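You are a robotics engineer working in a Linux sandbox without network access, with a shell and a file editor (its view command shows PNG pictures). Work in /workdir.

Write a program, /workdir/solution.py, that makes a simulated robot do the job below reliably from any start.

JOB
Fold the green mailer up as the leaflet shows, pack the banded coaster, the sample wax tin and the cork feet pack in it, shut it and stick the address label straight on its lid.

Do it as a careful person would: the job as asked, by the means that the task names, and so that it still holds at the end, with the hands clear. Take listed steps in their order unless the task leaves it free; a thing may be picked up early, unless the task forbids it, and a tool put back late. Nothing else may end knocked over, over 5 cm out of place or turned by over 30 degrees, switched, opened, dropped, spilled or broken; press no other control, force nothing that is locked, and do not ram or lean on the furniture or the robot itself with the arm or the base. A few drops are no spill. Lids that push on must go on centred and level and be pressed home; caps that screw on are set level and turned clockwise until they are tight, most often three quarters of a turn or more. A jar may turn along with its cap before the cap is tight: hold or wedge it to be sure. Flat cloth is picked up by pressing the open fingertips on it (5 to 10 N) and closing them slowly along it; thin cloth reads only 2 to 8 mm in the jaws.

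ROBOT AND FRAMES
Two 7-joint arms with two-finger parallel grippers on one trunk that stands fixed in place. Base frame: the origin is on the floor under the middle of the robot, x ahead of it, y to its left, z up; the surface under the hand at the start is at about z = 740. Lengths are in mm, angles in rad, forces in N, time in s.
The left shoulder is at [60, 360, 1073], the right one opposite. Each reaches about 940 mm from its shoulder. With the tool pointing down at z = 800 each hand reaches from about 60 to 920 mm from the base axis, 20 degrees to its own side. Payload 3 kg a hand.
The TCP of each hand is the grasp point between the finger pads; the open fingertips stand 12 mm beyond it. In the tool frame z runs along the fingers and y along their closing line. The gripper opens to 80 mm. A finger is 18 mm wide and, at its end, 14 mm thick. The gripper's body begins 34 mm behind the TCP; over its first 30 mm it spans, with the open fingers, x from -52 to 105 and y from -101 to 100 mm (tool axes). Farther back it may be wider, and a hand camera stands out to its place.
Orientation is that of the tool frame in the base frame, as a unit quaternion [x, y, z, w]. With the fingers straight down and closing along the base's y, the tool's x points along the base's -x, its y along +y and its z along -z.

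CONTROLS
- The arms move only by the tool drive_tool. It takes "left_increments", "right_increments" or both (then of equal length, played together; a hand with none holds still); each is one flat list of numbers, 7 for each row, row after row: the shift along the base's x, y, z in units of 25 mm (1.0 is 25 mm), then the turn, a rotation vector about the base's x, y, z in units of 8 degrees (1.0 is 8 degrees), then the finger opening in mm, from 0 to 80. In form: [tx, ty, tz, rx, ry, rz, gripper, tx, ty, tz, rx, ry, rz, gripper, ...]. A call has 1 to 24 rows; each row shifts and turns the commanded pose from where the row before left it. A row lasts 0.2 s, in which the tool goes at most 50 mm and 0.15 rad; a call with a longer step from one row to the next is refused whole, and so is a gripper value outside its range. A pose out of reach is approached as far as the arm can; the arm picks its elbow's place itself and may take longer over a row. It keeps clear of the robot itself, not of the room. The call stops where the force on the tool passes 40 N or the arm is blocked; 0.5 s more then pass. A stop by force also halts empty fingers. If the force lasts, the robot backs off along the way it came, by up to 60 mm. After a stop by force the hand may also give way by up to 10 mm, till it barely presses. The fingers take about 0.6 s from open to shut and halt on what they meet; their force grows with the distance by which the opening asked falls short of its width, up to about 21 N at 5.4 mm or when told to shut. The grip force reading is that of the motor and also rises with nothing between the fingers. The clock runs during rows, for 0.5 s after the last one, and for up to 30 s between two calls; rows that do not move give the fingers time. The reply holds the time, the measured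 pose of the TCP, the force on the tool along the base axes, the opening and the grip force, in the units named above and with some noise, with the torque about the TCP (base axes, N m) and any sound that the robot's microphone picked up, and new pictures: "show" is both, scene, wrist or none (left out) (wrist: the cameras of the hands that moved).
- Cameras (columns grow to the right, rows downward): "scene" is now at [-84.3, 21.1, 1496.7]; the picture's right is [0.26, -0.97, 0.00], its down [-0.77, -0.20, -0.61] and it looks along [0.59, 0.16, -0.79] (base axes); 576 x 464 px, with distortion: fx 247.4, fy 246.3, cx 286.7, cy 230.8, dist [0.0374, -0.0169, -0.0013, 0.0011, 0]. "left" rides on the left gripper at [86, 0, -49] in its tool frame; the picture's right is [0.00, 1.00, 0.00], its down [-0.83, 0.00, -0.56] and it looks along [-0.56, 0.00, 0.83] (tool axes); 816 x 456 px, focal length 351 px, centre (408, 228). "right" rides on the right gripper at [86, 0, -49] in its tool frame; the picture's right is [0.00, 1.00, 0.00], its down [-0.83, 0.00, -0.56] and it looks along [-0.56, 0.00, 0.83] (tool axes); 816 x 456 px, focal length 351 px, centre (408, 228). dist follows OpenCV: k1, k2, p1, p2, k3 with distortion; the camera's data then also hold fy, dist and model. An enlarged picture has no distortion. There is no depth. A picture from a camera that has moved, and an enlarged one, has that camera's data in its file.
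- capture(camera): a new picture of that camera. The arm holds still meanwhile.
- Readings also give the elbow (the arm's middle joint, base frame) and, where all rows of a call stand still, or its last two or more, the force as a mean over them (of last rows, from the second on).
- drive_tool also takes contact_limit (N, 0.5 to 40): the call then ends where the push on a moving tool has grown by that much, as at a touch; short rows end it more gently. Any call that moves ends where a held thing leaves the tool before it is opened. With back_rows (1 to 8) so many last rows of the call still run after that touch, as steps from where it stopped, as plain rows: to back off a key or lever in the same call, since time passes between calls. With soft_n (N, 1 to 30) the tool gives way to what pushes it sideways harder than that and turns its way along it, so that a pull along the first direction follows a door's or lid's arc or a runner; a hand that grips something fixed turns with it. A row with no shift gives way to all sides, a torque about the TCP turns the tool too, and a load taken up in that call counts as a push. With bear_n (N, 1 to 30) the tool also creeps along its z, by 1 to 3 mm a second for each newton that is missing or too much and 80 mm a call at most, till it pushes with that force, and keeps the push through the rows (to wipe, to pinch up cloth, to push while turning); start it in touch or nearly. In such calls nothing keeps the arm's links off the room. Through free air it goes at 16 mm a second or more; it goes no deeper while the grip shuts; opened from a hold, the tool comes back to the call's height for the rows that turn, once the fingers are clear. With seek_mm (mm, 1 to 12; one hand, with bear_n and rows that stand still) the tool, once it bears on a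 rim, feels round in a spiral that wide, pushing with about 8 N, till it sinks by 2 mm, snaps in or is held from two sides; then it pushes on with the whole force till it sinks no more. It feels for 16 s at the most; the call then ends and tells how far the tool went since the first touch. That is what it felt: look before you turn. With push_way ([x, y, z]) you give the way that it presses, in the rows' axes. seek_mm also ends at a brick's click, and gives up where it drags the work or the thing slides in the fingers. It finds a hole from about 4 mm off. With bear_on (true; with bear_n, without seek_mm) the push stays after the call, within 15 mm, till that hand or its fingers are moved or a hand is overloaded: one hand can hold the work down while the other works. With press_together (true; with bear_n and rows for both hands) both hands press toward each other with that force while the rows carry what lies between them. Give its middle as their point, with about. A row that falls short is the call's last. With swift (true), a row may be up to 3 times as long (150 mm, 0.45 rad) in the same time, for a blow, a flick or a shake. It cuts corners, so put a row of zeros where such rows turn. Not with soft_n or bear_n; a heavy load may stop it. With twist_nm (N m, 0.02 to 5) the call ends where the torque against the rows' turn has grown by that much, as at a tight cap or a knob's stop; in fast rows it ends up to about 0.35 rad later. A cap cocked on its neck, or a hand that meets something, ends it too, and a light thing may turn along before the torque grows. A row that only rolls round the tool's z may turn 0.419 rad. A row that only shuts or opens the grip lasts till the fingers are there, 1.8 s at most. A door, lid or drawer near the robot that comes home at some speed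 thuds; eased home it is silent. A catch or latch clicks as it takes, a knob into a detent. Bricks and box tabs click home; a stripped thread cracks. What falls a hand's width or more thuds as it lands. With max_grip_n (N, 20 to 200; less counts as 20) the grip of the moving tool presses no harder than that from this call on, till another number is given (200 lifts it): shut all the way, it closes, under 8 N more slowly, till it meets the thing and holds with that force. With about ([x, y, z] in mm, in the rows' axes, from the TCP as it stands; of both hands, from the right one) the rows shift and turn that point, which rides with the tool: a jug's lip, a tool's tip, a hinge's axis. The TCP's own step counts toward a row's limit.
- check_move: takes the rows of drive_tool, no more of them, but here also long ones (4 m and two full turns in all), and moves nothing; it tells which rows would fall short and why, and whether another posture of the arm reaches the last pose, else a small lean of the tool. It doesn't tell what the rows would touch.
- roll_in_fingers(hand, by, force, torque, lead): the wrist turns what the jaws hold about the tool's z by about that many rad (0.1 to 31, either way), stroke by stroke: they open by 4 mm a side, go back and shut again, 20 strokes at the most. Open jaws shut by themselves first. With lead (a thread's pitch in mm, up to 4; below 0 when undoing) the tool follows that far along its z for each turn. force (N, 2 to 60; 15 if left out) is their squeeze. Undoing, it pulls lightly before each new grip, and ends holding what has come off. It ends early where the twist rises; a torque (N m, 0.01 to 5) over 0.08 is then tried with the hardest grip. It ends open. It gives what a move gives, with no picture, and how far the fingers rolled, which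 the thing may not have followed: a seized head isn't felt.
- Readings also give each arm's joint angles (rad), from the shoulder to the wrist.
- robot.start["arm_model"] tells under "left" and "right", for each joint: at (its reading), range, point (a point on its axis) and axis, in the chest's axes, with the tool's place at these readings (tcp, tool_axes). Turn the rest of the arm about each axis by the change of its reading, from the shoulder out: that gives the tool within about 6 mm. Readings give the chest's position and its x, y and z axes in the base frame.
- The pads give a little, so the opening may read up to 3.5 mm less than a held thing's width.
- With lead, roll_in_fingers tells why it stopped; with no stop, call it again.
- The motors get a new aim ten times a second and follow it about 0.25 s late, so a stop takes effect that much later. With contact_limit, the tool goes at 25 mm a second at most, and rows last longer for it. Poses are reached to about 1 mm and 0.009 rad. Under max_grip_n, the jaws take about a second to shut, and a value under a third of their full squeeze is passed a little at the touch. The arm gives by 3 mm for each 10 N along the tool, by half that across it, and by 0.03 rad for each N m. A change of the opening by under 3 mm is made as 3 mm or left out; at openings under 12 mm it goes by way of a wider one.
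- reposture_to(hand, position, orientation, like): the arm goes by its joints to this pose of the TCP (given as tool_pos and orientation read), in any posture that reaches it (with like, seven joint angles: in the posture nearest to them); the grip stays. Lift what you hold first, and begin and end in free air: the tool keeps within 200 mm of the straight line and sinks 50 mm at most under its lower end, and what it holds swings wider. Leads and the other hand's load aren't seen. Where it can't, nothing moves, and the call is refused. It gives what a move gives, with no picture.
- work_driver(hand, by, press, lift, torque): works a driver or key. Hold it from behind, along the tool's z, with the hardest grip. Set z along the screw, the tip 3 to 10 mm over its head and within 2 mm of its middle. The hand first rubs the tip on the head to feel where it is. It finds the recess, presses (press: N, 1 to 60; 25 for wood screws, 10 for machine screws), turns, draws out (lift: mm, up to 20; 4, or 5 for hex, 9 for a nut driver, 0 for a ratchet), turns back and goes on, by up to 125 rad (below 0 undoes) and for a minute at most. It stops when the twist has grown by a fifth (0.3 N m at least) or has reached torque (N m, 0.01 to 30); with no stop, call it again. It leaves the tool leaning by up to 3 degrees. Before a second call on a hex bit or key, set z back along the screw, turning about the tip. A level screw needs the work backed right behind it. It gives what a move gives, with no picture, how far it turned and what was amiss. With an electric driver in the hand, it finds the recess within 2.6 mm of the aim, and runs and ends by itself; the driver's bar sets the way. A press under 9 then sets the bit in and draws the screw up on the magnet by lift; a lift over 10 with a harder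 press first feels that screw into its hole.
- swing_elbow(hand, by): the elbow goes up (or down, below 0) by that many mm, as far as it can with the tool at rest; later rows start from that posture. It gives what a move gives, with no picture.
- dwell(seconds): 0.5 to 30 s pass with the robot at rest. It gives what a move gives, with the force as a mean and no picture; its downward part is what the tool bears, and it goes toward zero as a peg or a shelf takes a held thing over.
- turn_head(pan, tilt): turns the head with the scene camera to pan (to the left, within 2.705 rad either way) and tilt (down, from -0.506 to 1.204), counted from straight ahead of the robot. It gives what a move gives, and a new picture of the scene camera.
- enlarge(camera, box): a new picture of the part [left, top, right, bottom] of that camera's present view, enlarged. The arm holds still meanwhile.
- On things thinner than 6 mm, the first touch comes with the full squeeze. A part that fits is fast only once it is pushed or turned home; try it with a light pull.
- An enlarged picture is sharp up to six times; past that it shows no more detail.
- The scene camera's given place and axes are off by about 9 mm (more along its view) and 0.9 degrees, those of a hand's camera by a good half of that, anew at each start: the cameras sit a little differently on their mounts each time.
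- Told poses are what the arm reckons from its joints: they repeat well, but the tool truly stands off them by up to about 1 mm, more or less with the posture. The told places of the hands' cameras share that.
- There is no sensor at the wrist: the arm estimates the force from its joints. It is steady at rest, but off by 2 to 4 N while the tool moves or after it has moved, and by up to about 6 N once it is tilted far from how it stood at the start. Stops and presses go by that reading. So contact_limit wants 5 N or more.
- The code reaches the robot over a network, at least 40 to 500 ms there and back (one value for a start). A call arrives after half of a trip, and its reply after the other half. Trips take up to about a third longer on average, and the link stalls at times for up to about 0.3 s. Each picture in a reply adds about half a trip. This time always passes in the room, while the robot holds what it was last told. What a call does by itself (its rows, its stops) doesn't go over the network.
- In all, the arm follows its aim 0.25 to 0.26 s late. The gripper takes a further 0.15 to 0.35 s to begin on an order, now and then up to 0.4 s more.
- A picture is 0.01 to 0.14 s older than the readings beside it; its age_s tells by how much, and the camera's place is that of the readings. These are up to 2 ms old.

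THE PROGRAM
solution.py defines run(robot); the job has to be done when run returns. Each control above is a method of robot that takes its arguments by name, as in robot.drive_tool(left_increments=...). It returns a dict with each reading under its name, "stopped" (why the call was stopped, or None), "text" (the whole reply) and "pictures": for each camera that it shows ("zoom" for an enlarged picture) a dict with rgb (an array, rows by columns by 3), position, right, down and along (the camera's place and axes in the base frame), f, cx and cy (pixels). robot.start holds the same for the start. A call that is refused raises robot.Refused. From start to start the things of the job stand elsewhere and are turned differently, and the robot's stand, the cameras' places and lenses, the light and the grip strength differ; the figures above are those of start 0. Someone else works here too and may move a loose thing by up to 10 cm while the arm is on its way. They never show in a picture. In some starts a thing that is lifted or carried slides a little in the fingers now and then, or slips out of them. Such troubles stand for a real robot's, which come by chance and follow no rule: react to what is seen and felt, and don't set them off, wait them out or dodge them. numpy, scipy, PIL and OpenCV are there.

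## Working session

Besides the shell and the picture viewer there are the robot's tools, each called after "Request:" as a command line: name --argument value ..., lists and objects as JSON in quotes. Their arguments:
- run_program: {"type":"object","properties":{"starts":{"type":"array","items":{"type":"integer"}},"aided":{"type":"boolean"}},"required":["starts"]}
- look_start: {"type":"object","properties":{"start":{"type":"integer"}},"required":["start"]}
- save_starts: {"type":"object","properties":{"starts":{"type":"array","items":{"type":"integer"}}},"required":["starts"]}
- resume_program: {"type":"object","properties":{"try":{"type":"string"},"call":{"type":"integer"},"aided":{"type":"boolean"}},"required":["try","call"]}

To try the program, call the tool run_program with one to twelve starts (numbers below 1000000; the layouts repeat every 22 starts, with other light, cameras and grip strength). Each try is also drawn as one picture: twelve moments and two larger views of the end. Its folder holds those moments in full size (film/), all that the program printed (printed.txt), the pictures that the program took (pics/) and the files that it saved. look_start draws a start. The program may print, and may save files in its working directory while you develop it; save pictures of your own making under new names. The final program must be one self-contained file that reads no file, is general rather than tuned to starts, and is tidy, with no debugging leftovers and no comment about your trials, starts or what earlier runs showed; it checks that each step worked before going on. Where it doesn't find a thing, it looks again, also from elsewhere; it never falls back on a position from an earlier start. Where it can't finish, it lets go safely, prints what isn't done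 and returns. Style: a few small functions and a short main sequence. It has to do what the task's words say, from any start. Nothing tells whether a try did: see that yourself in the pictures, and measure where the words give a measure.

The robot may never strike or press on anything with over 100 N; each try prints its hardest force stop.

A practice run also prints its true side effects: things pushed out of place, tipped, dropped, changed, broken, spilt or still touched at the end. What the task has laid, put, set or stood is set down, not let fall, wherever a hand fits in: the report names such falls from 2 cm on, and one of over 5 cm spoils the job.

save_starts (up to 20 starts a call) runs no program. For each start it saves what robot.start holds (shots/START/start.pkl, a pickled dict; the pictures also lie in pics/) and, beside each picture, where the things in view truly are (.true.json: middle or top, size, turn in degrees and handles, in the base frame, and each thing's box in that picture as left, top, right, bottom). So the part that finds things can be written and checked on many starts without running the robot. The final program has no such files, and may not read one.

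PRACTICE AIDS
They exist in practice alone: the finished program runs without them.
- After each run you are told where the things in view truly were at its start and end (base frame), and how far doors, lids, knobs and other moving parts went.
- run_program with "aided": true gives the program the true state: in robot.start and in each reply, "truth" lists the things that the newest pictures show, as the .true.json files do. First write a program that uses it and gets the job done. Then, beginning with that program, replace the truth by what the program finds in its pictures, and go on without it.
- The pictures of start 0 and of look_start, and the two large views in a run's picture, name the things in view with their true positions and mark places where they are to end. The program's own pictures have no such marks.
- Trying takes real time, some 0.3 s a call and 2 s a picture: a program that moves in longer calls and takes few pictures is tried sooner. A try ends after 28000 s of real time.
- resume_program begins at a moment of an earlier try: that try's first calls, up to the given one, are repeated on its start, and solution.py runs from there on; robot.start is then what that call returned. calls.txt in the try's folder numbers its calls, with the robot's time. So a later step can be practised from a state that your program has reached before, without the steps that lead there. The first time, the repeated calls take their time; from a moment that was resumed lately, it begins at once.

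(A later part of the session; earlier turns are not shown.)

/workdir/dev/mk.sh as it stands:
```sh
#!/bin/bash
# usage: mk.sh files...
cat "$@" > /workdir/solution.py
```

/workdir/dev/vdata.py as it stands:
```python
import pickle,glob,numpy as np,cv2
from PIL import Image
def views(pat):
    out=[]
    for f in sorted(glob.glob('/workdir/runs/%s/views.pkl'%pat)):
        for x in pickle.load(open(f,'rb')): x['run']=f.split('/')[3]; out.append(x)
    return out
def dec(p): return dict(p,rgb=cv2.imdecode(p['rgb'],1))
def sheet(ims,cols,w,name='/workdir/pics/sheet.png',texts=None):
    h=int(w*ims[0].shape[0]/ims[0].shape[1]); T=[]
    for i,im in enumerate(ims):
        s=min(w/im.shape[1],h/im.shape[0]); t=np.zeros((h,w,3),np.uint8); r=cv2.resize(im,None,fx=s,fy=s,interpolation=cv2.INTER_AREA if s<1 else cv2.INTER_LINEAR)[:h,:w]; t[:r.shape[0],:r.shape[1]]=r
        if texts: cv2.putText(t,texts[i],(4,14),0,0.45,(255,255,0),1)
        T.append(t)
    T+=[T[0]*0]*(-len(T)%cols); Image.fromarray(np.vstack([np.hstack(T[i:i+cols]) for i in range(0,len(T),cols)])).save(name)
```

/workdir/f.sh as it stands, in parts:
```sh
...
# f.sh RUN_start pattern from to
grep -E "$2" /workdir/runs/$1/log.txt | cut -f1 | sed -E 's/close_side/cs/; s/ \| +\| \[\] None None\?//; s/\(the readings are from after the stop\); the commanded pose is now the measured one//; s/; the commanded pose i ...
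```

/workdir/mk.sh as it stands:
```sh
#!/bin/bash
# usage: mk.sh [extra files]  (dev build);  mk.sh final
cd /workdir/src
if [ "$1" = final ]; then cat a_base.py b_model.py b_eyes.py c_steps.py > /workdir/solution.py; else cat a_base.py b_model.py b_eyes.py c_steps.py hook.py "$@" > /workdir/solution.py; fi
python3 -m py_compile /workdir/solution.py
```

```bash
cd /workdir; for d in runs/159_*; do echo "$(basename $d): $(grep -E 'Trouble|Not done|CLINGS|GAP|thud|^#[0-9]+ NOTE' $d/log.txt | cut -f1 | sed -E 's/\(the readings.*//; s/the force on the tool passed its limit/FORCE/; s/stopped in//' | cut -c1-110 | paste -sd';')"; done; cd dev; cat > y7.py <<'E'
from vdata import *
import sys
ims=[];tx=[]
for d in sorted(glob.glob('/workdir/runs/%s_*'%sys.argv[1])):
    V=views(d.split('/')[-1]); a=[x for x in V if x['fn']=='lies_inside']; b=[x for x in V if x['fn']=='label_on_lid']
    for x in (a[-1:]+b[-1:]):
        im=dec(x['pics'][-1][1])['rgb']
        if x['fn']=='lies_inside': im=im[:370,178:638]
        ims.append(im); tx.append(d[-3:])
sheet(ims,6,262,texts=tx)
E
python3 y7.py 159
```

```text
159_start286: #226 NOTE close_side/first_wall:11 [' row 18 (right hand): the held thing left the tool; the commanded pose is;#229 NOTE close_side/first_wall:11 ['heard: click, click'];#269 NOTE close_side/second_wall:12 ['heard: click, click'];#393 NOTE fold_wing/crease_wing:8 [' row 7 (right hand): the held thing left the tool; the commanded pose is n;GAP -4.0
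159_start287: #230 NOTE close_side/first_wall:11 ['heard: click, click'];#269 NOTE close_side/second_wall:12 ['heard: click, click'];#391 NOTE fold_wing/crease_wing:8 [' row 7 (right hand): the held thing left the tool; the commanded pose is n;GAP -4.4
159_start288: #116 NOTE raise_walls/raise_back:8 [' row 18 (right hand): FORCE at 40 N ;Trouble: a move was stopped:  row 18 (right hand): FORCE at 40 N ;#298 NOTE close_side/first_wall:8 [' row 10 (right hand): the held thing left the tool; the commanded pose is ;#314 NOTE close_side/first_wall:11 ['heard: click, click'];#353 NOTE close_side/second_wall:12 ['heard: click, click'];#452 NOTE fold_wing/crease_wing:8 [' row 8 (left hand): the held thing left the tool; the commanded pose is no;#478 NOTE fold_wing/crease_wing:8 [' row 8 (right hand): the held thing left the tool; the commanded pose is n;GAP -4.6
159_start289: #220 NOTE close_side/first_wall:8 [' row 10 (right hand): the held thing left the tool; the commanded pose is ;#230 NOTE close_side/first_wall:11 [' row 23 (right hand): the held thing left the tool; the commanded pose is;#234 NOTE close_side/first_wall:11 ['heard: click, click'];#273 NOTE close_side/second_wall:12 ['heard: click, click'];#372 NOTE fold_wing/crease_wing:8 [' row 7 (left hand): the held thing left the tool; the commanded pose is no;GAP -4.1
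159_start290: #55 NOTE raise_walls/raise_back:6 [' row 2 (left hand): FORCE at 40 N ;Trouble: a move was stopped:  row 2 (left hand): FORCE at 40 N ;#109 NOTE raise_walls/raise_back:6 [' row 2 (left hand): FORCE at 40 N ;#259 NOTE close_side/first_wall:10 [' row 1 (right hand): the held thing left the tool; the commanded pose is ;#270 NOTE close_side/first_wall:11 ['heard: click, click'];#309 NOTE close_side/second_wall:12 ['heard: click, click', ' row 6 (left hand): the held thing left the tool;;GAP -4.9
159_start291: #230 NOTE close_side/first_wall:11 ['heard: click, click'];#270 NOTE close_side/second_wall:12 ['heard: click, click'];Trouble: the tin is not where it was;#405 NOTE fold_wing/crease_wing:8 [' row 7 (right hand): the held thing left the tool; the commanded pose is n;GAP -4.1
159_start292: #229 NOTE close_side/first_wall:11 ['heard: click, click'];#268 NOTE close_side/second_wall:12 ['heard: click, click'];#368 NOTE fold_wing/crease_wing:8 [' row 7 (left hand): the held thing left the tool; the commanded pose is no;#394 NOTE fold_wing/crease_wing:8 [' row 7 (right hand): the held thing left the tool; the commanded pose is n;GAP -4.6
159_start293: #224 NOTE close_side/first_wall:11 ['heard: click, click'];#263 NOTE close_side/second_wall:12 ['heard: click, click'];Trouble: the tin is not in the fingers;GAP -4.2
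159_start294: #104 NOTE fold_ears/hold_front:3 [' row 1 (right hand): FORCE at 40 N ;#228 NOTE close_side/first_wall:11 [' row 21 (right hand): the held thing left the tool; the commanded pose is;#232 NOTE close_side/first_wall:11 ['heard: click, click'];#271 NOTE close_side/second_wall:12 ['heard: click, click'];#336 NOTE pack/pick:7 [" row 6 (left hand): the force on the tool changed by as much as was asked; the command;Trouble: a move was stopped:  row 6 (left hand): the force on the tool changed by as much as was asked; the co;#410 NOTE fold_wing/crease_wing:8 [' row 8 (right hand): the held thing left the tool; the commanded pose is n;GAP -4.2
159_start295: #239 NOTE close_side/first_wall:11 ['heard: click, click'];#278 NOTE close_side/second_wall:12 ['heard: click, click'];#377 NOTE fold_wing/crease_wing:8 [' row 6 (left hand): the held thing left the tool; the commanded pose is no;#403 NOTE fold_wing/crease_wing:8 [' row 8 (right hand): the held thing left the tool; the commanded pose is n;GAP -4.1
159_start296: #226 NOTE close_side/first_wall:10 [' row 10 (right hand): the held thing left the tool; the commanded pose is;#237 NOTE close_side/first_wall:11 ['heard: click, click'];#276 NOTE close_side/second_wall:12 ['heard: click, click'];#398 NOTE fold_wing/crease_wing:8 [' row 7 (right hand): the held thing left the tool; the commanded pose is n;GAP -4.5
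159_start297: #224 NOTE close_side/first_wall:11 ['heard: click, click'];#263 NOTE close_side/second_wall:12 ['heard: click, click'];#289 NOTE pack/put_coaster:18 [" row 4 (left hand): the force on the tool changed by as much as was asked; the;#365 NOTE fold_wing/crease_wing:8 [' row 7 (left hand): the held thing left the tool; the commanded pose is no;#391 NOTE fold_wing/crease_wing:8 [' row 7 (right hand): the held thing left the tool; the commanded pose is n;GAP -4.6
```

View /workdir/pics/sheet.png

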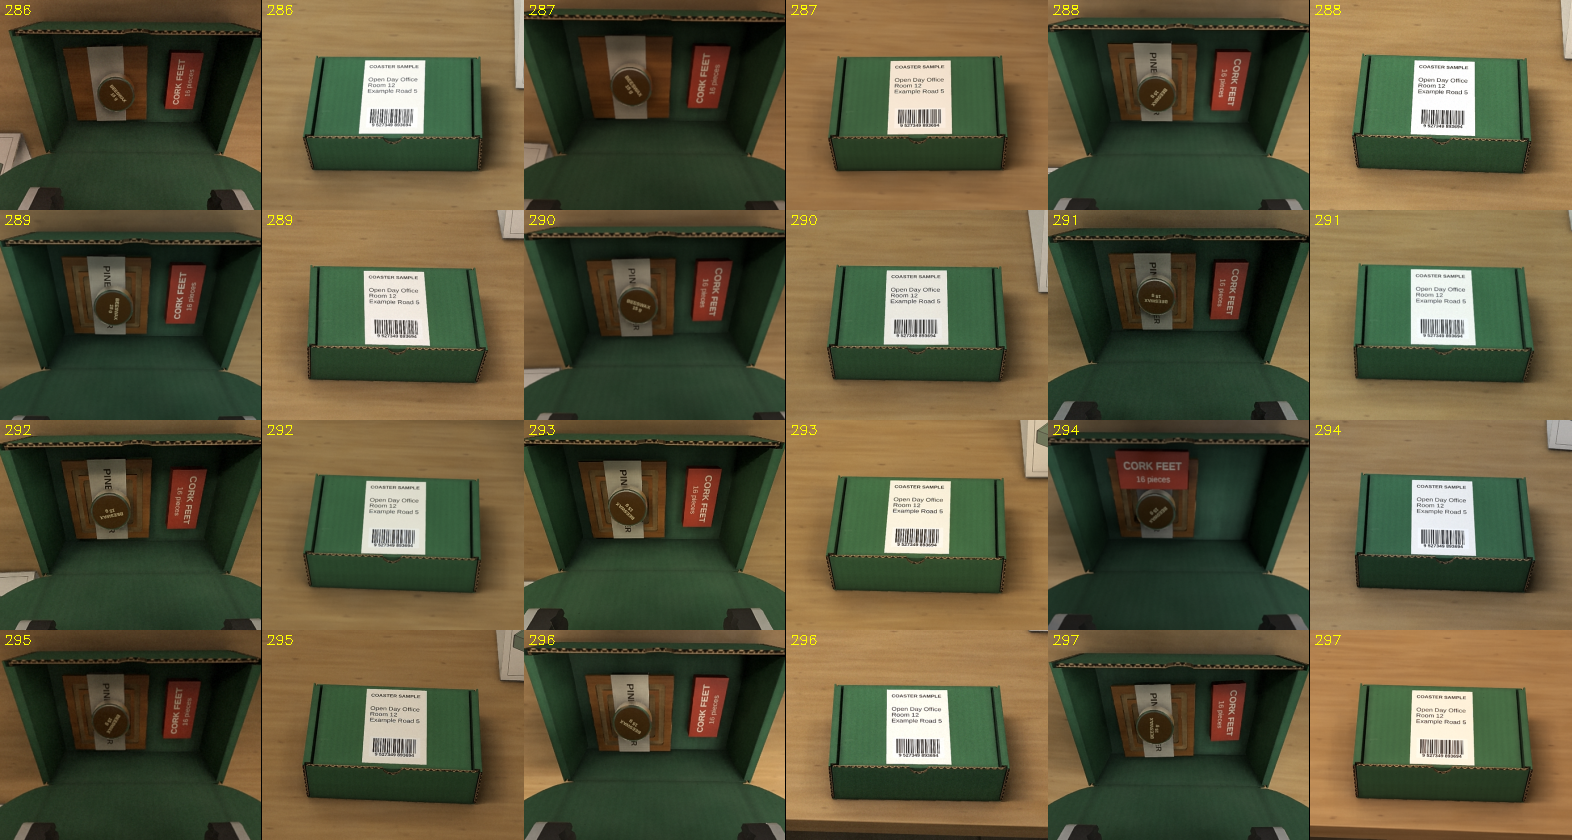

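```bash
cd /workdir; cp -r src src_bak10; ./mk.sh final; awk 'length>120' solution.py; python3 dev/unused.py; wc -l solution.py; grep -nE "open\(|pickle|truth|DEV|print\(" solution.py
```

```text
181 [(33, 'fit_mailer'), (32, 'edges'), (25, 'locate'), (23, 'survey'), (23, 'search'), (23, 'best_grip'), (22, 'put_coaster'), (21, 'best_place'), (20, 'take_label'), (19, 'together')]
1703 solution.py
1691:            print('Trouble:', snag)
1702:            print('Not done:', '; '.join(task for task, *_ in STEPS[number:]))
```

Request:
run_program --starts '[298,299,300,301,302,303,304,305,306,307,308,309]'

```text
start 298: the program ran to its end; ended at 472 s after 176 calls; force stops 2, the hardest at 53 N; side effects: none; picture: runs/160_start298/film.png
truly, at the start (base frame, mm): green mailer middle [497.0, 104.0, 741.0], turned -111.0 degrees; banded coaster middle [551.0, 389.0, 791.0], turned -90.0 degrees; green mailer inside top [501.0, 103.0, 743.0], turned -111.0 degrees; sample wax tin middle [764.0, 217.0, 748.0], turned -81.0 degrees; cork feet pack middle [711.0, 391.0, 748.0], turned -120.0 degrees; address label middle [546.0, -354.0, 815.0], turned -61.0 degrees; green mailer right wall top middle [433.0, -58.0, 741.0], turned to 0.0 degrees (shut 90.0, open 0.0); green mailer right outer wall middle [447.0, -24.0, 741.0], turned to 0.0 degrees (shut 90.0, open 0.0); green mailer right back ear middle [539.0, -51.0, 741.0], turned to 0.0 degrees (shut 90.0, open 0.0); green mailer right inner wall middle [420.0, -92.0, 741.0], turned to 0.0 degrees (shut 90.0, open 0.0); green mailer left front ear middle [454.0, 259.0, 741.0], turned to -0.0 degrees (shut 90.0, open 0.0); green mailer right front ear middle [360.0, 19.0, 741.0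], turned to -0.0 degrees (shut 90.0, open 0.0); green mailer right lid wing middle [635.0, -76.0, 741.0], turned to 0.0 degrees (shut 90.0, open 0.0); coaster stand middle [551.0, 389.0, 748.0], turned -77.0 degrees; green mailer back wall middle [588.0, 68.0, 741.0], turned to -0.0 degrees (shut 90.0, open 0.0); green mailer left wall top middle [560.0, 266.0, 741.0], turned to 0.0 degrees (shut 90.0, open 0.0)
truly, at the end (base frame, mm): green mailer middle [521.0, 61.0, 797.0], turned -85.0 degrees; banded coaster middle [551.0, 389.0, 791.0], turned -90.0 degrees; sample wax tin middle [764.0, 217.0, 748.0], turned -81.0 degrees; cork feet pack middle [711.0, 391.0, 748.0], turned -120.0 degrees; address label middle [546.0, -354.0, 815.0], turned -61.0 degrees; rod pad middle [397.0, 750.0, 759.0], turned -90.0 degrees
truly, parts that move: green mailer right wall top turns from 90 (shut) to 0 (open) degrees: 0 at the start, 0 to 0 on the way, -0 at the end; green mailer right outer wall turns from 90 (shut) to 0 (open) degrees: 0 at the start, -1.4 to 1.4 on the way, 0.5 at the end; green mailer right back ear turns from 90 (shut) to 0 (open) degrees: 0 at the start, 0 to 0.3 on the way, 0.3 at the end; green mailer right inner wall turns from 90 (shut) to 0 (open) degrees: 0 at the start, 0 to 0 on the way, -0 at the end; green mailer left front ear turns from 90 (shut) to 0 (open) degrees: -0 at the start, -0 to -0 on the way, -0 at the end; green mailer right front ear turns from 90 (shut) to 0 (open) degrees: -0 at the start, -0 to -0 on the way, -0 at the end; green mailer right lid wing turns from 90 (shut) to 0 (open) degrees: 0 at the start, 0 to 0.2 on the way, 0.2 at the end; green mailer back wall turns from 90 (shut) to 0 (open) degrees: -0 at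 the start, -0 to 135.9 on the way, 59.6 at the end
Trouble: a move was stopped: stopped in row 19 (right hand): the force on the tool passed its limit at 46 N (the readings are from after the stop); the commanded pose is now the measured one
Trouble: the right hand has missed the card
Trouble: the mailer has moved
Trouble: a move was stopped: stopped in row 8 (right hand): the force on the tool passed its limit at 53 N (the readings are from after the stop); the commanded pose is now the measured one
Trouble: the mailer does not look as it should
Not done: raise the front and the back wall; fold the left ears in; fold the right ears in; crease the right flap; roll the right wall over; roll the left wall over; pack the coaster; pack the tin; pack the cork feet; fold the left wing in; fold the right wing in; fold the tuck flap in; shut the lid; stick the label on; press the label down

start 299: the program ran to its end; ended at 1136 s after 551 calls; force stops 0; side effects: none; picture: runs/160_start299/film.png
truly, at the start (base frame, mm): green mailer middle [472.0, 161.0, 741.0], turned -78.0 degrees; banded coaster middle [383.0, 439.0, 791.0], turned -90.0 degrees; green mailer inside top [476.0, 162.0, 743.0], turned -78.0 degrees; sample wax tin middle [758.0, 398.0, 748.0], turned 2.0 degrees; cork feet pack middle [570.0, 418.0, 748.0], turned -51.0 degrees; address label middle [464.0, -275.0, 815.0], turned -66.0 degrees; green mailer right inner wall middle [514.0, -45.0, 741.0], turned to 0.0 degrees (shut 90.0, open 0.0); green mailer right wall top middle [507.0, -9.0, 741.0], turned to 0.0 degrees (shut 90.0, open 0.0); green mailer right outer wall middle [500.0, 27.0, 741.0], turned to 0.0 degrees (shut 90.0, open 0.0); green mailer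 right front ear middle [404.0, 15.0, 741.0], turned to -0.0 degrees (shut 90.0, open 0.0); coaster stand middle [383.0, 439.0, 748.0], turned -75.0 degrees; green mailer right back ear middle [592.0, 54.0, 741.0], turned to 0.0 degrees (shut 90.0, open 0.0); green mailer left inner wall middle [429.0, 367.0, 741.0], turned to 0.0 degrees (shut 90.0, open 0.0); green mailer left wall top middle [437.0, 331.0, 741.0], turned to 0.0 degrees (shut 90.0, open 0.0); label feeder middle [488.0, -265.0, 777.0], turned -66.0 degrees; green mailer left back ear middle [540.0, 306.0, 741.0], turned to 0.0 degrees (shut 90.0, open 0.0)
truly, at the end (base frame, mm): green mailer middle [470.0, -8.0, 741.0], turned -89.0 degrees; address label middle [472.0, -8.0, 808.0], turned -89.0 degrees; coaster stand middle [383.0, 439.0, 748.0], turned -75.0 degrees
truly, parts that move: green mailer right inner wall turns from 90 (shut) to 0 (open) degrees: 0 at the start, 0 to 109.7 on the way, 90.9 at the end; green mailer right wall top turns from 90 (shut) to 0 (open) degrees: 0 at the start, 0 to 97.3 on the way, 88.5 at the end; green mailer right outer wall turns from 90 (shut) to 0 (open) degrees: 0 at the start, -3.1 to 90.4 on the way, 89.6 at the end; green mailer right front ear turns from 90 (shut) to 0 (open) degrees: -0 at the start, -0 to 149.1 on the way, 89.6 at the end; green mailer right back ear turns from 90 (shut) to 0 (open) degrees: 0 at the start, 0 to 155.4 on the way, 89.6 at the end; green mailer left inner wall turns from 90 (shut) to 0 (open) degrees: 0 at the start, 0 to 107.9 on the way, 90.5 at the end; green mailer left wall top turns from 90 (shut) to 0 (open) degrees: 0 at the start, -0.9 to 98.5 on the way, 88.9 at the end; green mailer left back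 ear turns from 90 (shut) to 0 (open) degrees: 0 at the start, -0.2 to 153.1 on the way, 89.6 at the end
Trouble: the back ear is not folded far enough
Trouble: the outer is not folded far enough

start 300: the program ran to its end; ended at 999 s after 492 calls; force stops 0; side effects: none; picture: runs/160_start300/film.png
truly, at the start (base frame, mm): green mailer middle [518.0, -19.0, 741.0], turned -67.0 degrees; banded coaster middle [526.0, 302.0, 791.0], turned -90.0 degrees; green mailer inside top [522.0, -17.0, 743.0], turned -67.0 degrees; sample wax tin middle [790.0, 237.0, 748.0], turned 50.0 degrees; cork feet pack middle [654.0, 314.0, 748.0], turned -114.0 degrees; address label middle [608.0, -381.0, 815.0], turned -75.0 degrees; green mailer right outer wall middle [571.0, -145.0, 741.0], turned to 0.0 degrees (shut 90.0, open 0.0); green mailer right wall top middle [585.0, -179.0, 741.0], turned to 0.0 degrees (shut 90.0, open 0.0); green mailer right front ear middle [479.0, -175.0, 741.0], turned to -0.0 degrees (shut 90.0, open 0.0); green mailer right inner wall middle [599.0, -213.0, 741.0], turned to 0.0 degrees (shut 90.0, open 0.0); green mailer right back ear middle [656.0, -101.0, 741.0], turned to 0.0 degrees (shut 90.0, open 0.0); green mailer front wall middle [428.0, -56.0, 741.0], turned to 0.0 degrees (shut 90.0, open 0.0); green mailer back wall middle [608.0, 19.0, 741.0], turned to -0.0 degrees (shut 90.0, open 0.0); green mailer right lid wing middle [743.0, -52.0, 741.0], turned to 0.0 degrees (shut 90.0, open 0.0); coaster stand middle [526.0, 302.0, 748.0], turned -109.0 degrees; green mailer left inner wall middle [438.0, 175.0, 741.0], turned to 0.0 degrees (shut 90.0, open 0.0)
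truly, at the end (base frame, mm): green mailer middle [507.0, -15.0, 741.0], turned -88.0 degrees; address label middle [505.0, -15.0, 808.0], turned -87.0 degrees; rod pad middle [447.0, 700.0, 759.0], turned -90.0 degrees
truly, parts that move: green mailer right outer wall turns from 90 (shut) to 0 (open) degrees: 0 at the start, -1.1 to 90.5 on the way, 89.6 at the end; green mailer right wall top turns from 90 (shut) to 0 (open) degrees: 0 at the start, 0 to 92 on the way, 88.4 at the end; green mailer right front ear turns from 90 (shut) to 0 (open) degrees: -0 at the start, -0 to 149.2 on the way, 89.6 at the end; green mailer right inner wall turns from 90 (shut) to 0 (open) degrees: 0 at the start, 0 to 129.1 on the way, 91 at the end; green mailer right back ear turns from 90 (shut) to 0 (open) degrees: 0 at the start, 0 to 155.1 on the way, 89.6 at the end; green mailer front wall turns from 90 (shut) to 0 (open) degrees: 0 at the start, -24.7 to 121.2 on the way, 89.4 at the end; green mailer back wall turns from 90 (shut) to 0 (open) degrees: -0 at the start, -0 to 136 on the way, 90.6 at the end; green mailer right lid wing turns from 90 (shut) to 0 (open) degrees: 0 at the start, -1.4 to 151.7 on the way, 89.1 at the end

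start 301: the program ran to its end; ended at 913 s after 504 calls; force stops 1, the hardest at 40 N; side effects: none; picture: runs/160_start301/film.png
truly, at the start (base frame, mm): green mailer middle [453.0, 106.0, 741.0], turned -80.0 degrees; banded coaster middle [519.0, 409.0, 791.0], turned -90.0 degrees; green mailer inside top [457.0, 107.0, 743.0], turned -80.0 degrees; sample wax tin middle [432.0, 490.0, 748.0], turned 0.0 degrees; cork feet pack middle [615.0, 517.0, 748.0], turned -43.0 degrees; address label middle [544.0, -291.0, 815.0], turned -96.0 degrees; coaster stand middle [519.0, 409.0, 748.0], turned -120.0 degrees; green mailer right back ear middle [570.0, -4.0, 741.0], turned to 0.0 degrees (shut 90.0, open 0.0); green mailer right lid wing middle [665.0, 25.0, 741.0], turned to 0.0 degrees (shut 90.0, open 0.0); green mailer right outer wall middle [477.0, -29.0, 741.0], turned to 0.0 degrees (shut 90.0, open 0.0); green mailer right wall top middle [483.0, -65.0, 741.0], turned to 0.0 degrees (shut 90.0, open 0.0); green mailer right inner wall middle [490.0, -101.0, 741.0], turned to 0.0 degrees (shut 90.0, open 0.0); green mailer left inner wall middle [417.0, 313.0, 741.0], turned to 0.0 degrees (shut 90.0, open 0.0); green mailer back wall middle [549.0, 123.0, 741.0], turned to -0.0 degrees (shut 90.0, open 0.0); green mailer left wall top middle [423.0, 277.0, 741.0], turned to 0.0 degrees (shut 90.0, open 0.0); green mailer lid middle [644.0, 140.0, 741.0], turned to -0.0 degrees (shut 90.0, open 0.0)
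truly, at the end (base frame, mm): green mailer middle [525.0, 48.0, 741.0], turned -90.0 degrees; address label middle [528.0, 49.0, 808.0], turned -90.0 degrees; rod pad middle [397.0, 800.0, 759.0], turned -90.0 degrees; coaster stand middle [519.0, 409.0, 748.0], turned -120.0 degrees
truly, parts that move: green mailer right back ear turns from 90 (shut) to 0 (open) degrees: 0 at the start, 0 to 154.4 on the way, 89.6 at the end; green mailer right lid wing turns from 90 (shut) to 0 (open) degrees: 0 at the start, -1.4 to 152 on the way, 89.1 at the end; green mailer right outer wall turns from 90 (shut) to 0 (open) degrees: 0 at the start, -0.4 to 90.4 on the way, 89.6 at the end; green mailer right wall top turns from 90 (shut) to 0 (open) degrees: 0 at the start, 0 to 94.7 on the way, 91.1 at the end; green mailer right inner wall turns from 90 (shut) to 0 (open) degrees: 0 at the start, 0 to 131.2 on the way, 88.3 at the end; green mailer left inner wall turns from 90 (shut) to 0 (open) degrees: 0 at the start, 0 to 105.4 on the way, 89.7 at the end; green mailer back wall turns from 90 (shut) to 0 (open) degrees: -0 at the start, -0 to 135.3 on the way, 90.7 at the end; green mailer left wall top turns from 90 (shut) to 0 (open) degrees: 0 at the start, 0 to 98.4 on the way, 89.6 at the end
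Trouble: a move was stopped: stopped in row 3 (left hand): the held thing left the tool; the commanded pose is now the measured one

start 302: the program ran to its end; ended at 879 s after 487 calls; force stops 0; side effects: none; picture: runs/160_start302/film.png
truly, at the start (base frame, mm): green mailer middle [417.0, -18.0, 741.0], turned -68.0 degrees; banded coaster middle [380.0, 313.0, 791.0], turned 0.0 degrees; green mailer inside top [420.0, -16.0, 743.0], turned -68.0 degrees; sample wax tin middle [555.0, 348.0, 748.0], turned 22.0 degrees; cork feet pack middle [561.0, 254.0, 748.0], turned -22.0 degrees; address label middle [425.0, -403.0, 815.0], turned -76.0 degrees; mailer leaflet middle [732.0, -398.0, 873.0], turned -90.0 degrees; green mailer right back ear middle [554.0, -101.0, 741.0], turned to 0.0 degrees (shut 90.0, open 0.0); green mailer right lid wing middle [641.0, -53.0, 741.0], turned to 0.0 degrees (shut 90.0, open 0.0); green mailer right inner wall middle [496.0, -212.0, 741.0], turned to 0.0 degrees (shut 90.0, open 0.0); green mailer right wall top middle [482.0, -179.0, 741.0], turned to 0.0 degrees (shut 90.0, open 0.0); green mailer right outer wall middle [468.0, -145.0, 741.0], turned to 0.0 degrees (shut 90.0, open 0.0); label feeder middle [451.0, -396.0, 777.0], turned -76.0 degrees; coaster stand middle [380.0, 313.0, 748.0], turned -115.0 degrees; green mailer left lid wing middle [553.0, 164.0, 741.0], turned to 0.0 degrees (shut 90.0, open 0.0); green mailer lid middle [596.0, 55.0, 741.0], turned to -0.0 degrees (shut 90.0, open 0.0)
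truly, at the end (base frame, mm): green mailer middle [472.0, -23.0, 741.0], turned -89.0 degrees; address label middle [472.0, -21.0, 808.0], turned -88.0 degrees; rod pad middle [347.0, 700.0, 759.0], turned -90.0 degrees; label feeder middle [451.0, -396.0, 777.0], turned -76.0 degrees; small gauge middle [507.0, 698.0, 768.0], turned -90.0 degrees; nut board middle [437.0, 758.0, 750.0], turned -90.0 degrees; coaster stand middle [380.0, 313.0, 748.0], turned -115.0 degrees
truly, parts that move: green mailer right back ear turns from 90 (shut) to 0 (open) degrees: 0 at the start, 0 to 155.2 on the way, 89.6 at the end; green mailer right lid wing turns from 90 (shut) to 0 (open) degrees: 0 at the start, -1.4 to 150.4 on the way, 89.1 at the end; green mailer right inner wall turns from 90 (shut) to 0 (open) degrees: 0 at the start, 0 to 110.1 on the way, 90.7 at the end; green mailer right wall top turns from 90 (shut) to 0 (open) degrees: 0 at the start, 0 to 96.9 on the way, 88.6 at the end; green mailer right outer wall turns from 90 (shut) to 0 (open) degrees: 0 at the start, -1.9 to 90.4 on the way, 89.6 at the end; green mailer left lid wing turns from 90 (shut) to 0 (open) degrees: 0 at the start, -1.2 to 156 on the way, 90.9 at the end; green mailer lid turns from 90 (shut) to 0 (open) degrees: -0 at the start, -9.3 to 91.5 on the way, 91.5 at the end; green mailer back wall turns from 90 (shut) to 0 (open) degrees: -0 at the start, -0 to 136.8 on the way, 90.6 at the end

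start 303: the program ran to its end; ended at 977 s after 496 calls; force stops 0; side effects: none; picture: runs/160_start303/film.png
truly, at the start (base frame, mm): green mailer middle [462.0, 85.0, 741.0], turned -79.0 degrees; banded coaster middle [580.0, 380.0, 791.0], turned -90.0 degrees; green mailer inside top [466.0, 86.0, 743.0], turned -79.0 degrees; sample wax tin middle [648.0, 497.0, 748.0], turned -39.0 degrees; cork feet pack middle [694.0, 353.0, 748.0], turned 112.0 degrees; address label middle [489.0, -304.0, 815.0], turned -71.0 degrees; green mailer right outer wall middle [488.0, -49.0, 741.0], turned to 0.0 degrees (shut 90.0, open 0.0); green mailer right wall top middle [495.0, -86.0, 741.0], turned to 0.0 degrees (shut 90.0, open 0.0); green mailer right inner wall middle [502.0, -121.0, 741.0], turned to 0.0 degrees (shut 90.0, open 0.0); green mailer right front ear middle [392.0, -60.0, 741.0], turned to -0.0 degrees (shut 90.0, open 0.0); green mailer right back ear middle [581.0, -23.0, 741.0], turned to 0.0 degrees (shut 90.0, open 0.0); green mailer left inner wall middle [421.0, 291.0, 741.0], turned to 0.0 degrees (shut 90.0, open 0.0); green mailer left wall top middle [428.0, 256.0, 741.0], turned to 0.0 degrees (shut 90.0, open 0.0); green mailer front wall middle [366.0, 66.0, 741.0], turned to 0.0 degrees (shut 90.0, open 0.0); green mailer back wall middle [558.0, 104.0, 741.0], turned to -0.0 degrees (shut 90.0, open 0.0); green mailer left outer wall middle [436.0, 219.0, 741.0], turned to 0.0 degrees (shut 90.0, open 0.0)
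truly, at the end (base frame, mm): green mailer middle [524.0, 51.0, 741.0], turned -90.0 degrees; address label middle [525.0, 50.0, 808.0], turned -90.0 degrees; rod pad middle [397.0, 800.0, 759.0], turned -90.0 degrees
truly, parts that move: green mailer right outer wall turns from 90 (shut) to 0 (open) degrees: 0 at the start, -0.9 to 90.5 on the way, 89.6 at the end; green mailer right wall top turns from 90 (shut) to 0 (open) degrees: 0 at the start, 0 to 94.8 on the way, 91.2 at the end; green mailer right inner wall turns from 90 (shut) to 0 (open) degrees: 0 at the start, 0 to 129 on the way, 88.2 at the end; green mailer right front ear turns from 90 (shut) to 0 (open) degrees: -0 at the start, -0 to 148.6 on the way, 89.6 at the end; green mailer right back ear turns from 90 (shut) to 0 (open) degrees: 0 at the start, 0 to 155.3 on the way, 89.6 at the end; green mailer left inner wall turns from 90 (shut) to 0 (open) degrees: 0 at the start, 0 to 105.3 on the way, 90.1 at the end; green mailer left wall top turns from 90 (shut) to 0 (open) degrees: 0 at the start, 0 to 98.5 on the way, 89.3 at the end; green mailer front wall turns from 90 (shut) to 0 (open) degrees: 0 at the start, -24.2 to 121.4 on the way, 89.4 at the end

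start 304: the program ran to its end; ended at 1072 s after 487 calls; force stops 0; side effects: none; picture: runs/160_start304/film.png
truly, at the start (base frame, mm): green mailer middle [550.0, 120.0, 741.0], turned -106.0 degrees; banded coaster middle [477.0, 417.0, 791.0], turned 0.0 degrees; green mailer inside top [554.0, 119.0, 743.0], turned -106.0 degrees; sample wax tin middle [652.0, 508.0, 748.0], turned -14.0 degrees; cork feet pack middle [754.0, 317.0, 748.0], turned 21.0 degrees; address label middle [422.0, -256.0, 815.0], turned -113.0 degrees; coaster stand middle [477.0, 417.0, 748.0], turned -53.0 degrees; green mailer left front ear middle [492.0, 270.0, 741.0], turned to -0.0 degrees (shut 90.0, open 0.0); green mailer right back ear middle [608.0, -30.0, 741.0], turned to 0.0 degrees (shut 90.0, open 0.0); green mailer left inner wall middle [607.0, 322.0, 741.0], turned to 0.0 degrees (shut 90.0, open 0.0); green mailer left wall top middle [597.0, 287.0, 741.0], turned to 0.0 degrees (shut 90.0, open 0.0); green mailer back wall middle [644.0, 94.0, 741.0], turned to -0.0 degrees (shut 90.0, open 0.0); green mailer right lid wing middle [706.0, -45.0, 741.0], turned to 0.0 degrees (shut 90.0, open 0.0); green mailer left outer wall middle [587.0, 252.0, 741.0], turned to 0.0 degrees (shut 90.0, open 0.0); green mailer right outer wall middle [513.0, -12.0, 741.0], turned to 0.0 degrees (shut 90.0, open 0.0); green mailer lid middle [737.0, 68.0, 741.0], turned to -0.0 degrees (shut 90.0, open 0.0)
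truly, at the end (base frame, mm): green mailer middle [522.0, 39.0, 741.0], turned -90.0 degrees; address label middle [523.0, 40.0, 808.0], turned -90.0 degrees; coaster stand middle [476.0, 417.0, 748.0], turned -54.0 degrees; rod pad middle [397.0, 800.0, 759.0], turned -90.0 degrees
truly, parts that move: green mailer left front ear turns from 90 (shut) to 0 (open) degrees: -0 at the start, -0 to 151.4 on the way, 89.6 at the end; green mailer right back ear turns from 90 (shut) to 0 (open) degrees: 0 at the start, 0 to 155.2 on the way, 89.6 at the end; green mailer left inner wall turns from 90 (shut) to 0 (open) degrees: 0 at the start, 0 to 105.9 on the way, 89.2 at the end; green mailer left wall top turns from 90 (shut) to 0 (open) degrees: 0 at the start, 0 to 98.4 on the way, 90.2 at the end; green mailer back wall turns from 90 (shut) to 0 (open) degrees: -0 at the start, -0 to 135 on the way, 90.7 at the end; green mailer right lid wing turns from 90 (shut) to 0 (open) degrees: 0 at the start, -1.4 to 151.4 on the way, 89.1 at the end; green mailer left outer wall turns from 90 (shut) to 0 (open) degrees: 0 at the start, 0 to 90.3 on the way, 89.6 at the end; green mailer right outer wall turns from 90 (shut) to 0 (open) degrees: 0 at the start, -0.3 to 90.4 on the way, 89.6 at the end

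start 305: the program ran to its end; ended at 920 s after 528 calls; force stops 0; side effects: none; picture: runs/160_start305/film.png
truly, at the start (base frame, mm): green mailer middle [448.0, -34.0, 741.0], turned -96.0 degrees; banded coaster middle [451.0, 292.0, 791.0], turned 0.0 degrees; green mailer inside top [452.0, -34.0, 743.0], turned -96.0 degrees; sample wax tin middle [772.0, 320.0, 748.0], turned -174.0 degrees; cork feet pack middle [693.0, 400.0, 748.0], turned 179.0 degrees; address label middle [542.0, -414.0, 815.0], turned -73.0 degrees; coaster stand middle [451.0, 292.0, 748.0], turned -89.0 degrees; green mailer left inner wall middle [470.0, 175.0, 741.0], turned to 0.0 degrees (shut 90.0, open 0.0); green mailer right lid wing middle [629.0, -171.0, 741.0], turned to 0.0 degrees (shut 90.0, open 0.0); green mailer lid middle [640.0, -55.0, 741.0], turned to -0.0 degrees (shut 90.0, open 0.0); green mailer tuck flap middle [732.0, -64.0, 741.0], turned to -0.0 degrees (shut 90.0, open 0.0); green mailer left wall top middle [467.0, 139.0, 741.0], turned to 0.0 degrees (shut 90.0, open 0.0); green mailer right back ear middle [530.0, -172.0, 741.0], turned to 0.0 degrees (shut 90.0, open 0.0); green mailer back wall middle [545.0, -44.0, 741.0], turned to -0.0 degrees (shut 90.0, open 0.0); green mailer left back ear middle [557.0, 84.0, 741.0], turned to 0.0 degrees (shut 90.0, open 0.0); green mailer left outer wall middle [463.0, 102.0, 741.0], turned to 0.0 degrees (shut 90.0, open 0.0)
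truly, at the end (base frame, mm): green mailer middle [499.0, -21.0, 741.0], turned -89.0 degrees; address label middle [496.0, -21.0, 808.0], turned -89.0 degrees; rod pad middle [397.0, 700.0, 759.0], turned -90.0 degrees; small gauge middle [557.0, 698.0, 768.0], turned -90.0 degrees; label feeder middle [567.0, -407.0, 777.0], turned -73.0 degrees
truly, parts that move: green mailer left inner wall turns from 90 (shut) to 0 (open) degrees: 0 at the start, 0 to 104.1 on the way, 90 at the end; green mailer right lid wing turns from 90 (shut) to 0 (open) degrees: 0 at the start, -1.4 to 157.2 on the way, 92.7 at the end; green mailer lid turns from 90 (shut) to 0 (open) degrees: -0 at the start, -10.1 to 91.5 on the way, 91.5 at the end; green mailer tuck flap turns from 90 (shut) to 0 (open) degrees: -0 at the start, -0 to 117.8 on the way, 88.1 at the end; green mailer left wall top turns from 90 (shut) to 0 (open) degrees: 0 at the start, -0.1 to 98.2 on the way, 89.4 at the end; green mailer right back ear turns from 90 (shut) to 0 (open) degrees: 0 at the start, 0 to 155.1 on the way, 89.6 at the end; green mailer back wall turns from 90 (shut) to 0 (open) degrees: -0 at the start, -0 to 136 on the way, 90.6 at the end; green mailer left back ear turns from 90 (shut) to 0 (open) degrees: 0 at the start, 0 to 153.3 on the way, 89.6 at the end
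Trouble: the tin is not in the fingers
Trouble: the wing is not folded far enough

start 306: the program ran to its end; ended at 887 s after 484 calls; force stops 0; side effects: none; picture: runs/160_start306/film.png
truly, at the start (base frame, mm): green mailer middle [538.0, 107.0, 741.0], turned -89.0 degrees; banded coaster middle [514.0, 466.0, 791.0], turned -90.0 degrees; green mailer inside top [542.0, 107.0, 743.0], turned -89.0 degrees; sample wax tin middle [715.0, 392.0, 748.0], turned -175.0 degrees; cork feet pack middle [634.0, 436.0, 748.0], turned -119.0 degrees; address label middle [542.0, -256.0, 815.0], turned -79.0 degrees; green mailer right lid wing middle [734.0, -7.0, 741.0], turned to 0.0 degrees (shut 90.0, open 0.0); green mailer right back ear middle [636.0, -21.0, 741.0], turned to 0.0 degrees (shut 90.0, open 0.0); coaster stand middle [514.0, 466.0, 748.0], turned -74.0 degrees; green mailer lid middle [731.0, 110.0, 741.0], turned to -0.0 degrees (shut 90.0, open 0.0); green mailer back wall middle [635.0, 108.0, 741.0], turned to -0.0 degrees (shut 90.0, open 0.0); green mailer right outer wall middle [540.0, -30.0, 741.0], turned to 0.0 degrees (shut 90.0, open 0.0); green mailer right wall top middle [540.0, -67.0, 741.0], turned to 0.0 degrees (shut 90.0, open 0.0); green mailer right inner wall middle [541.0, -104.0, 741.0], turned to 0.0 degrees (shut 90.0, open 0.0); green mailer tuck flap middle [823.0, 111.0, 741.0], turned to -0.0 degrees (shut 90.0, open 0.0); mailer leaflet middle [782.0, -298.0, 873.0], turned -90.0 degrees
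truly, at the end (base frame, mm): green mailer middle [525.0, 52.0, 741.0], turned -89.0 degrees; address label middle [525.0, 53.0, 808.0], turned -89.0 degrees; coaster stand middle [514.0, 466.0, 748.0], turned -74.0 degrees; rod pad middle [397.0, 800.0, 759.0], turned -90.0 degrees
truly, parts that move: green mailer right lid wing turns from 90 (shut) to 0 (open) degrees: 0 at the start, -1.4 to 147.3 on the way, 89.1 at the end; green mailer right back ear turns from 90 (shut) to 0 (open) degrees: 0 at the start, 0 to 155.4 on the way, 89.6 at the end; green mailer lid turns from 90 (shut) to 0 (open) degrees: -0 at the start, -10.5 to 91.5 on the way, 91.5 at the end; green mailer back wall turns from 90 (shut) to 0 (open) degrees: -0 at the start, -0 to 137.1 on the way, 90.7 at the end; green mailer right outer wall turns from 90 (shut) to 0 (open) degrees: 0 at the start, -2.1 to 90.4 on the way, 89.6 at the end; green mailer right wall top turns from 90 (shut) to 0 (open) degrees: 0 at the start, 0 to 97.7 on the way, 89.6 at the end; green mailer right inner wall turns from 90 (shut) to 0 (open) degrees: 0 at the start, 0 to 109.8 on the way, 89.8 at the end; green mailer tuck flap turns from 90 (shut) to 0 (open) degrees: -0 at the start, -0.2 to 118.1 on the way, 88.1 at the end

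start 307: the program ran to its end; ended at 880 s after 514 calls; force stops 1, the hardest at 40 N; side effects: none; picture: runs/160_start307/film.png
truly, at the start (base frame, mm): green mailer middle [444.0, -21.0, 741.0], turned -79.0 degrees; banded coaster middle [414.0, 353.0, 791.0], turned -90.0 degrees; green mailer inside top [448.0, -20.0, 743.0], turned -79.0 degrees; sample wax tin middle [574.0, 345.0, 748.0], turned 170.0 degrees; cork feet pack middle [681.0, 352.0, 748.0], turned -23.0 degrees; address label middle [484.0, -379.0, 815.0], turned -106.0 degrees; green mailer right back ear middle [562.0, -129.0, 741.0], turned to 0.0 degrees (shut 90.0, open 0.0); green mailer right inner wall middle [483.0, -227.0, 741.0], turned to 0.0 degrees (shut 90.0, open 0.0); green mailer right wall top middle [476.0, -192.0, 741.0], turned to 0.0 degrees (shut 90.0, open 0.0); mailer leaflet middle [717.0, -397.0, 873.0], turned -92.0 degrees; green mailer right lid wing middle [657.0, -100.0, 741.0], turned to 0.0 degrees (shut 90.0, open 0.0); green mailer right outer wall middle [469.0, -156.0, 741.0], turned to 0.0 degrees (shut 90.0, open 0.0); label feeder middle [509.0, -386.0, 777.0], turned -106.0 degrees; coaster stand middle [414.0, 353.0, 748.0], turned -104.0 degrees; green mailer left inner wall middle [405.0, 186.0, 741.0], turned to 0.0 degrees (shut 90.0, open 0.0); green mailer left wall top middle [411.0, 150.0, 741.0], turned to 0.0 degrees (shut 90.0, open 0.0)
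truly, at the end (base frame, mm): green mailer middle [479.0, -5.0, 741.0], turned -89.0 degrees; address label middle [478.0, -4.0, 808.0], turned -89.0 degrees; rod pad middle [347.0, 700.0, 759.0], turned -90.0 degrees; small gauge middle [507.0, 698.0, 768.0], turned -90.0 degrees; label feeder middle [510.0, -386.0, 777.0], turned -106.0 degrees; coaster stand middle [414.0, 352.0, 748.0], turned -103.0 degrees; nut board middle [437.0, 758.0, 750.0], turned -90.0 degrees
truly, parts that move: green mailer right back ear turns from 90 (shut) to 0 (open) degrees: 0 at the start, -0.1 to 154.9 on the way, 89.6 at the end; green mailer right inner wall turns from 90 (shut) to 0 (open) degrees: 0 at the start, 0 to 109.9 on the way, 91.2 at the end; green mailer right wall top turns from 90 (shut) to 0 (open) degrees: 0 at the start, 0 to 91.3 on the way, 88.2 at the end; green mailer right lid wing turns from 90 (shut) to 0 (open) degrees: 0 at the start, -1.4 to 149.3 on the way, 89.1 at the end; green mailer right outer wall turns from 90 (shut) to 0 (open) degrees: 0 at the start, -2.2 to 90.4 on the way, 89.6 at the end; green mailer left inner wall turns from 90 (shut) to 0 (open) degrees: 0 at the start, 0 to 105.7 on the way, 89.7 at the end; green mailer left wall top turns from 90 (shut) to 0 (open) degrees: 0 at the start, 0 to 98.3 on the way, 89.7 at the end; green mailer back wall turns from 90 (shut) to 0 (open) degrees: -0 at the start, -0 to 137.6 on the way, 90.9 at the end
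Trouble: a move was stopped: stopped in row 1 (left hand): the force on the tool passed its limit at 40 N (the readings are from after the stop); the commanded pose is now the measured one

start 308: the program ran to its end; ended at 1161 s after 525 calls; force stops 1, the hardest at 69 N; side effects: none; picture: runs/160_start308/film.png
truly, at the start (base frame, mm): green mailer middle [469.0, 180.0, 741.0], turned -64.0 degrees; banded coaster middle [320.0, 432.0, 791.0], turned -90.0 degrees; green mailer inside top [473.0, 182.0, 743.0], turned -64.0 degrees; sample wax tin middle [639.0, 539.0, 748.0], turned -21.0 degrees; cork feet pack middle [426.0, 489.0, 748.0], turned -139.0 degrees; address label middle [408.0, -210.0, 815.0], turned -100.0 degrees; coaster stand middle [320.0, 432.0, 748.0], turned -54.0 degrees; green mailer left inner wall middle [376.0, 368.0, 741.0], turned to 0.0 degrees (shut 90.0, open 0.0); green mailer left wall top middle [392.0, 336.0, 741.0], turned to 0.0 degrees (shut 90.0, open 0.0); green mailer right inner wall middle [562.0, -9.0, 741.0], turned to 0.0 degrees (shut 90.0, open 0.0); green mailer left outer wall middle [408.0, 303.0, 741.0], turned to 0.0 degrees (shut 90.0, open 0.0); green mailer right wall top middle [546.0, 24.0, 741.0], turned to 0.0 degrees (shut 90.0, open 0.0); green mailer left back ear middle [498.0, 338.0, 741.0], turned to 0.0 degrees (shut 90.0, open 0.0); green mailer right back ear middle [612.0, 107.0, 741.0], turned to 0.0 degrees (shut 90.0, open 0.0); green mailer right outer wall middle [530.0, 57.0, 741.0], turned to 0.0 degrees (shut 90.0, open 0.0); mailer leaflet middle [672.0, -260.0, 873.0], turned -90.0 degrees
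truly, at the end (base frame, mm): green mailer middle [319.0, 42.0, 741.0], turned -96.0 degrees; address label middle [318.0, 42.0, 808.0], turned -96.0 degrees; coaster stand middle [320.0, 432.0, 748.0], turned -54.0 degrees
truly, parts that move: green mailer left inner wall turns from 90 (shut) to 0 (open) degrees: 0 at the start, 0 to 108.2 on the way, 90.7 at the end; green mailer left wall top turns from 90 (shut) to 0 (open) degrees: 0 at the start, 0 to 98.2 on the way, 88.6 at the end; green mailer right inner wall turns from 90 (shut) to 0 (open) degrees: 0 at the start, 0 to 128.5 on the way, 90.6 at the end; green mailer left outer wall turns from 90 (shut) to 0 (open) degrees: 0 at the start, 0 to 90.3 on the way, 89.6 at the end; green mailer right wall top turns from 90 (shut) to 0 (open) degrees: 0 at the start, 0 to 94.9 on the way, 88.8 at the end; green mailer left back ear turns from 90 (shut) to 0 (open) degrees: 0 at the start, 0 to 153.3 on the way, 89.6 at the end; green mailer right back ear turns from 90 (shut) to 0 (open) degrees: 0 at the start, 0 to 154.3 on the way, 89.6 at the end; green mailer right outer wall turns from 90 (shut) to 0 (open) degrees: 0 at the start, -0.1 to 90.5 on the way, 89.6 at the end
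Trouble: a move was stopped: stopped in row 6 (left hand): the force on the tool changed by as much as was asked; the commanded pose now lies on the row's line, as far along as the tool got
Trouble: a move was stopped: stopped in row 6 (right hand): the force on the tool passed its limit at 69 N (the readings are from after the stop); the commanded pose is now the measured one

start 309: the program ran to its end; ended at 1007 s after 492 calls; force stops 0; side effects: none; picture: runs/160_start309/film.png
truly, at the start (base frame, mm): green mailer middle [410.0, 85.0, 741.0], turned -99.0 degrees; banded coaster middle [322.0, 318.0, 791.0], turned -90.0 degrees; green mailer inside top [414.0, 84.0, 743.0], turned -99.0 degrees; sample wax tin middle [341.0, 425.0, 748.0], turned -175.0 degrees; cork feet pack middle [503.0, 432.0, 748.0], turned 126.0 degrees; address label middle [426.0, -325.0, 815.0], turned -77.0 degrees; green mailer right back ear middle [485.0, -57.0, 741.0], turned to 0.0 degrees (shut 90.0, open 0.0); coaster stand middle [322.0, 318.0, 748.0], turned -80.0 degrees; green mailer right outer wall middle [389.0, -50.0, 741.0], turned to 0.0 degrees (shut 90.0, open 0.0); green mailer right lid wing middle [584.0, -61.0, 741.0], turned to 0.0 degrees (shut 90.0, open 0.0); green mailer right wall top middle [383.0, -87.0, 741.0], turned to 0.0 degrees (shut 90.0, open 0.0); green mailer back wall middle [507.0, 70.0, 741.0], turned to -0.0 degrees (shut 90.0, open 0.0); green mailer right inner wall middle [378.0, -123.0, 741.0], turned to 0.0 degrees (shut 90.0, open 0.0); green mailer left inner wall middle [443.0, 292.0, 741.0], turned to 0.0 degrees (shut 90.0, open 0.0); green mailer lid middle [601.0, 55.0, 741.0], turned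 to -0.0 degrees (shut 90.0, open 0.0); green mailer left wall top middle [437.0, 257.0, 741.0], turned to 0.0 degrees (shut 90.0, open 0.0)
truly, at the end (base frame, mm): green mailer middle [518.0, 70.0, 741.0], turned -88.0 degrees; address label middle [517.0, 70.0, 808.0], turned -87.0 degrees; small gauge middle [457.0, 748.0, 768.0], turned -90.0 degrees; label feeder middle [451.0, -319.0, 777.0], turned -77.0 degrees; coaster stand middle [322.0, 318.0, 748.0], turned -80.0 degrees
truly, parts that move: green mailer right back ear turns from 90 (shut) to 0 (open) degrees: 0 at the start, 0 to 155.6 on the way, 89.6 at the end; green mailer right outer wall turns from 90 (shut) to 0 (open) degrees: 0 at the start, -2.4 to 90.4 on the way, 89.6 at the end; green mailer right lid wing turns from 90 (shut) to 0 (open) degrees: 0 at the start, -1.7 to 151.9 on the way, 89.1 at the end; green mailer right wall top turns from 90 (shut) to 0 (open) degrees: 0 at the start, 0 to 92.6 on the way, 89.2 at the end; green mailer back wall turns from 90 (shut) to 0 (open) degrees: -0 at the start, -0 to 137.8 on the way, 90.6 at the end; green mailer right inner wall turns from 90 (shut) to 0 (open) degrees: 0 at the start, 0 to 128.7 on the way, 90.2 at the end; green mailer left inner wall turns from 90 (shut) to 0 (open) degrees: 0 at the start, 0 to 106.7 on the way, 90.2 at the end; green mailer lid turns from 90 (shut) to 0 (open) degrees: -0 at the start, -8.1 to 91.5 on the way, 91.5 at the end
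```

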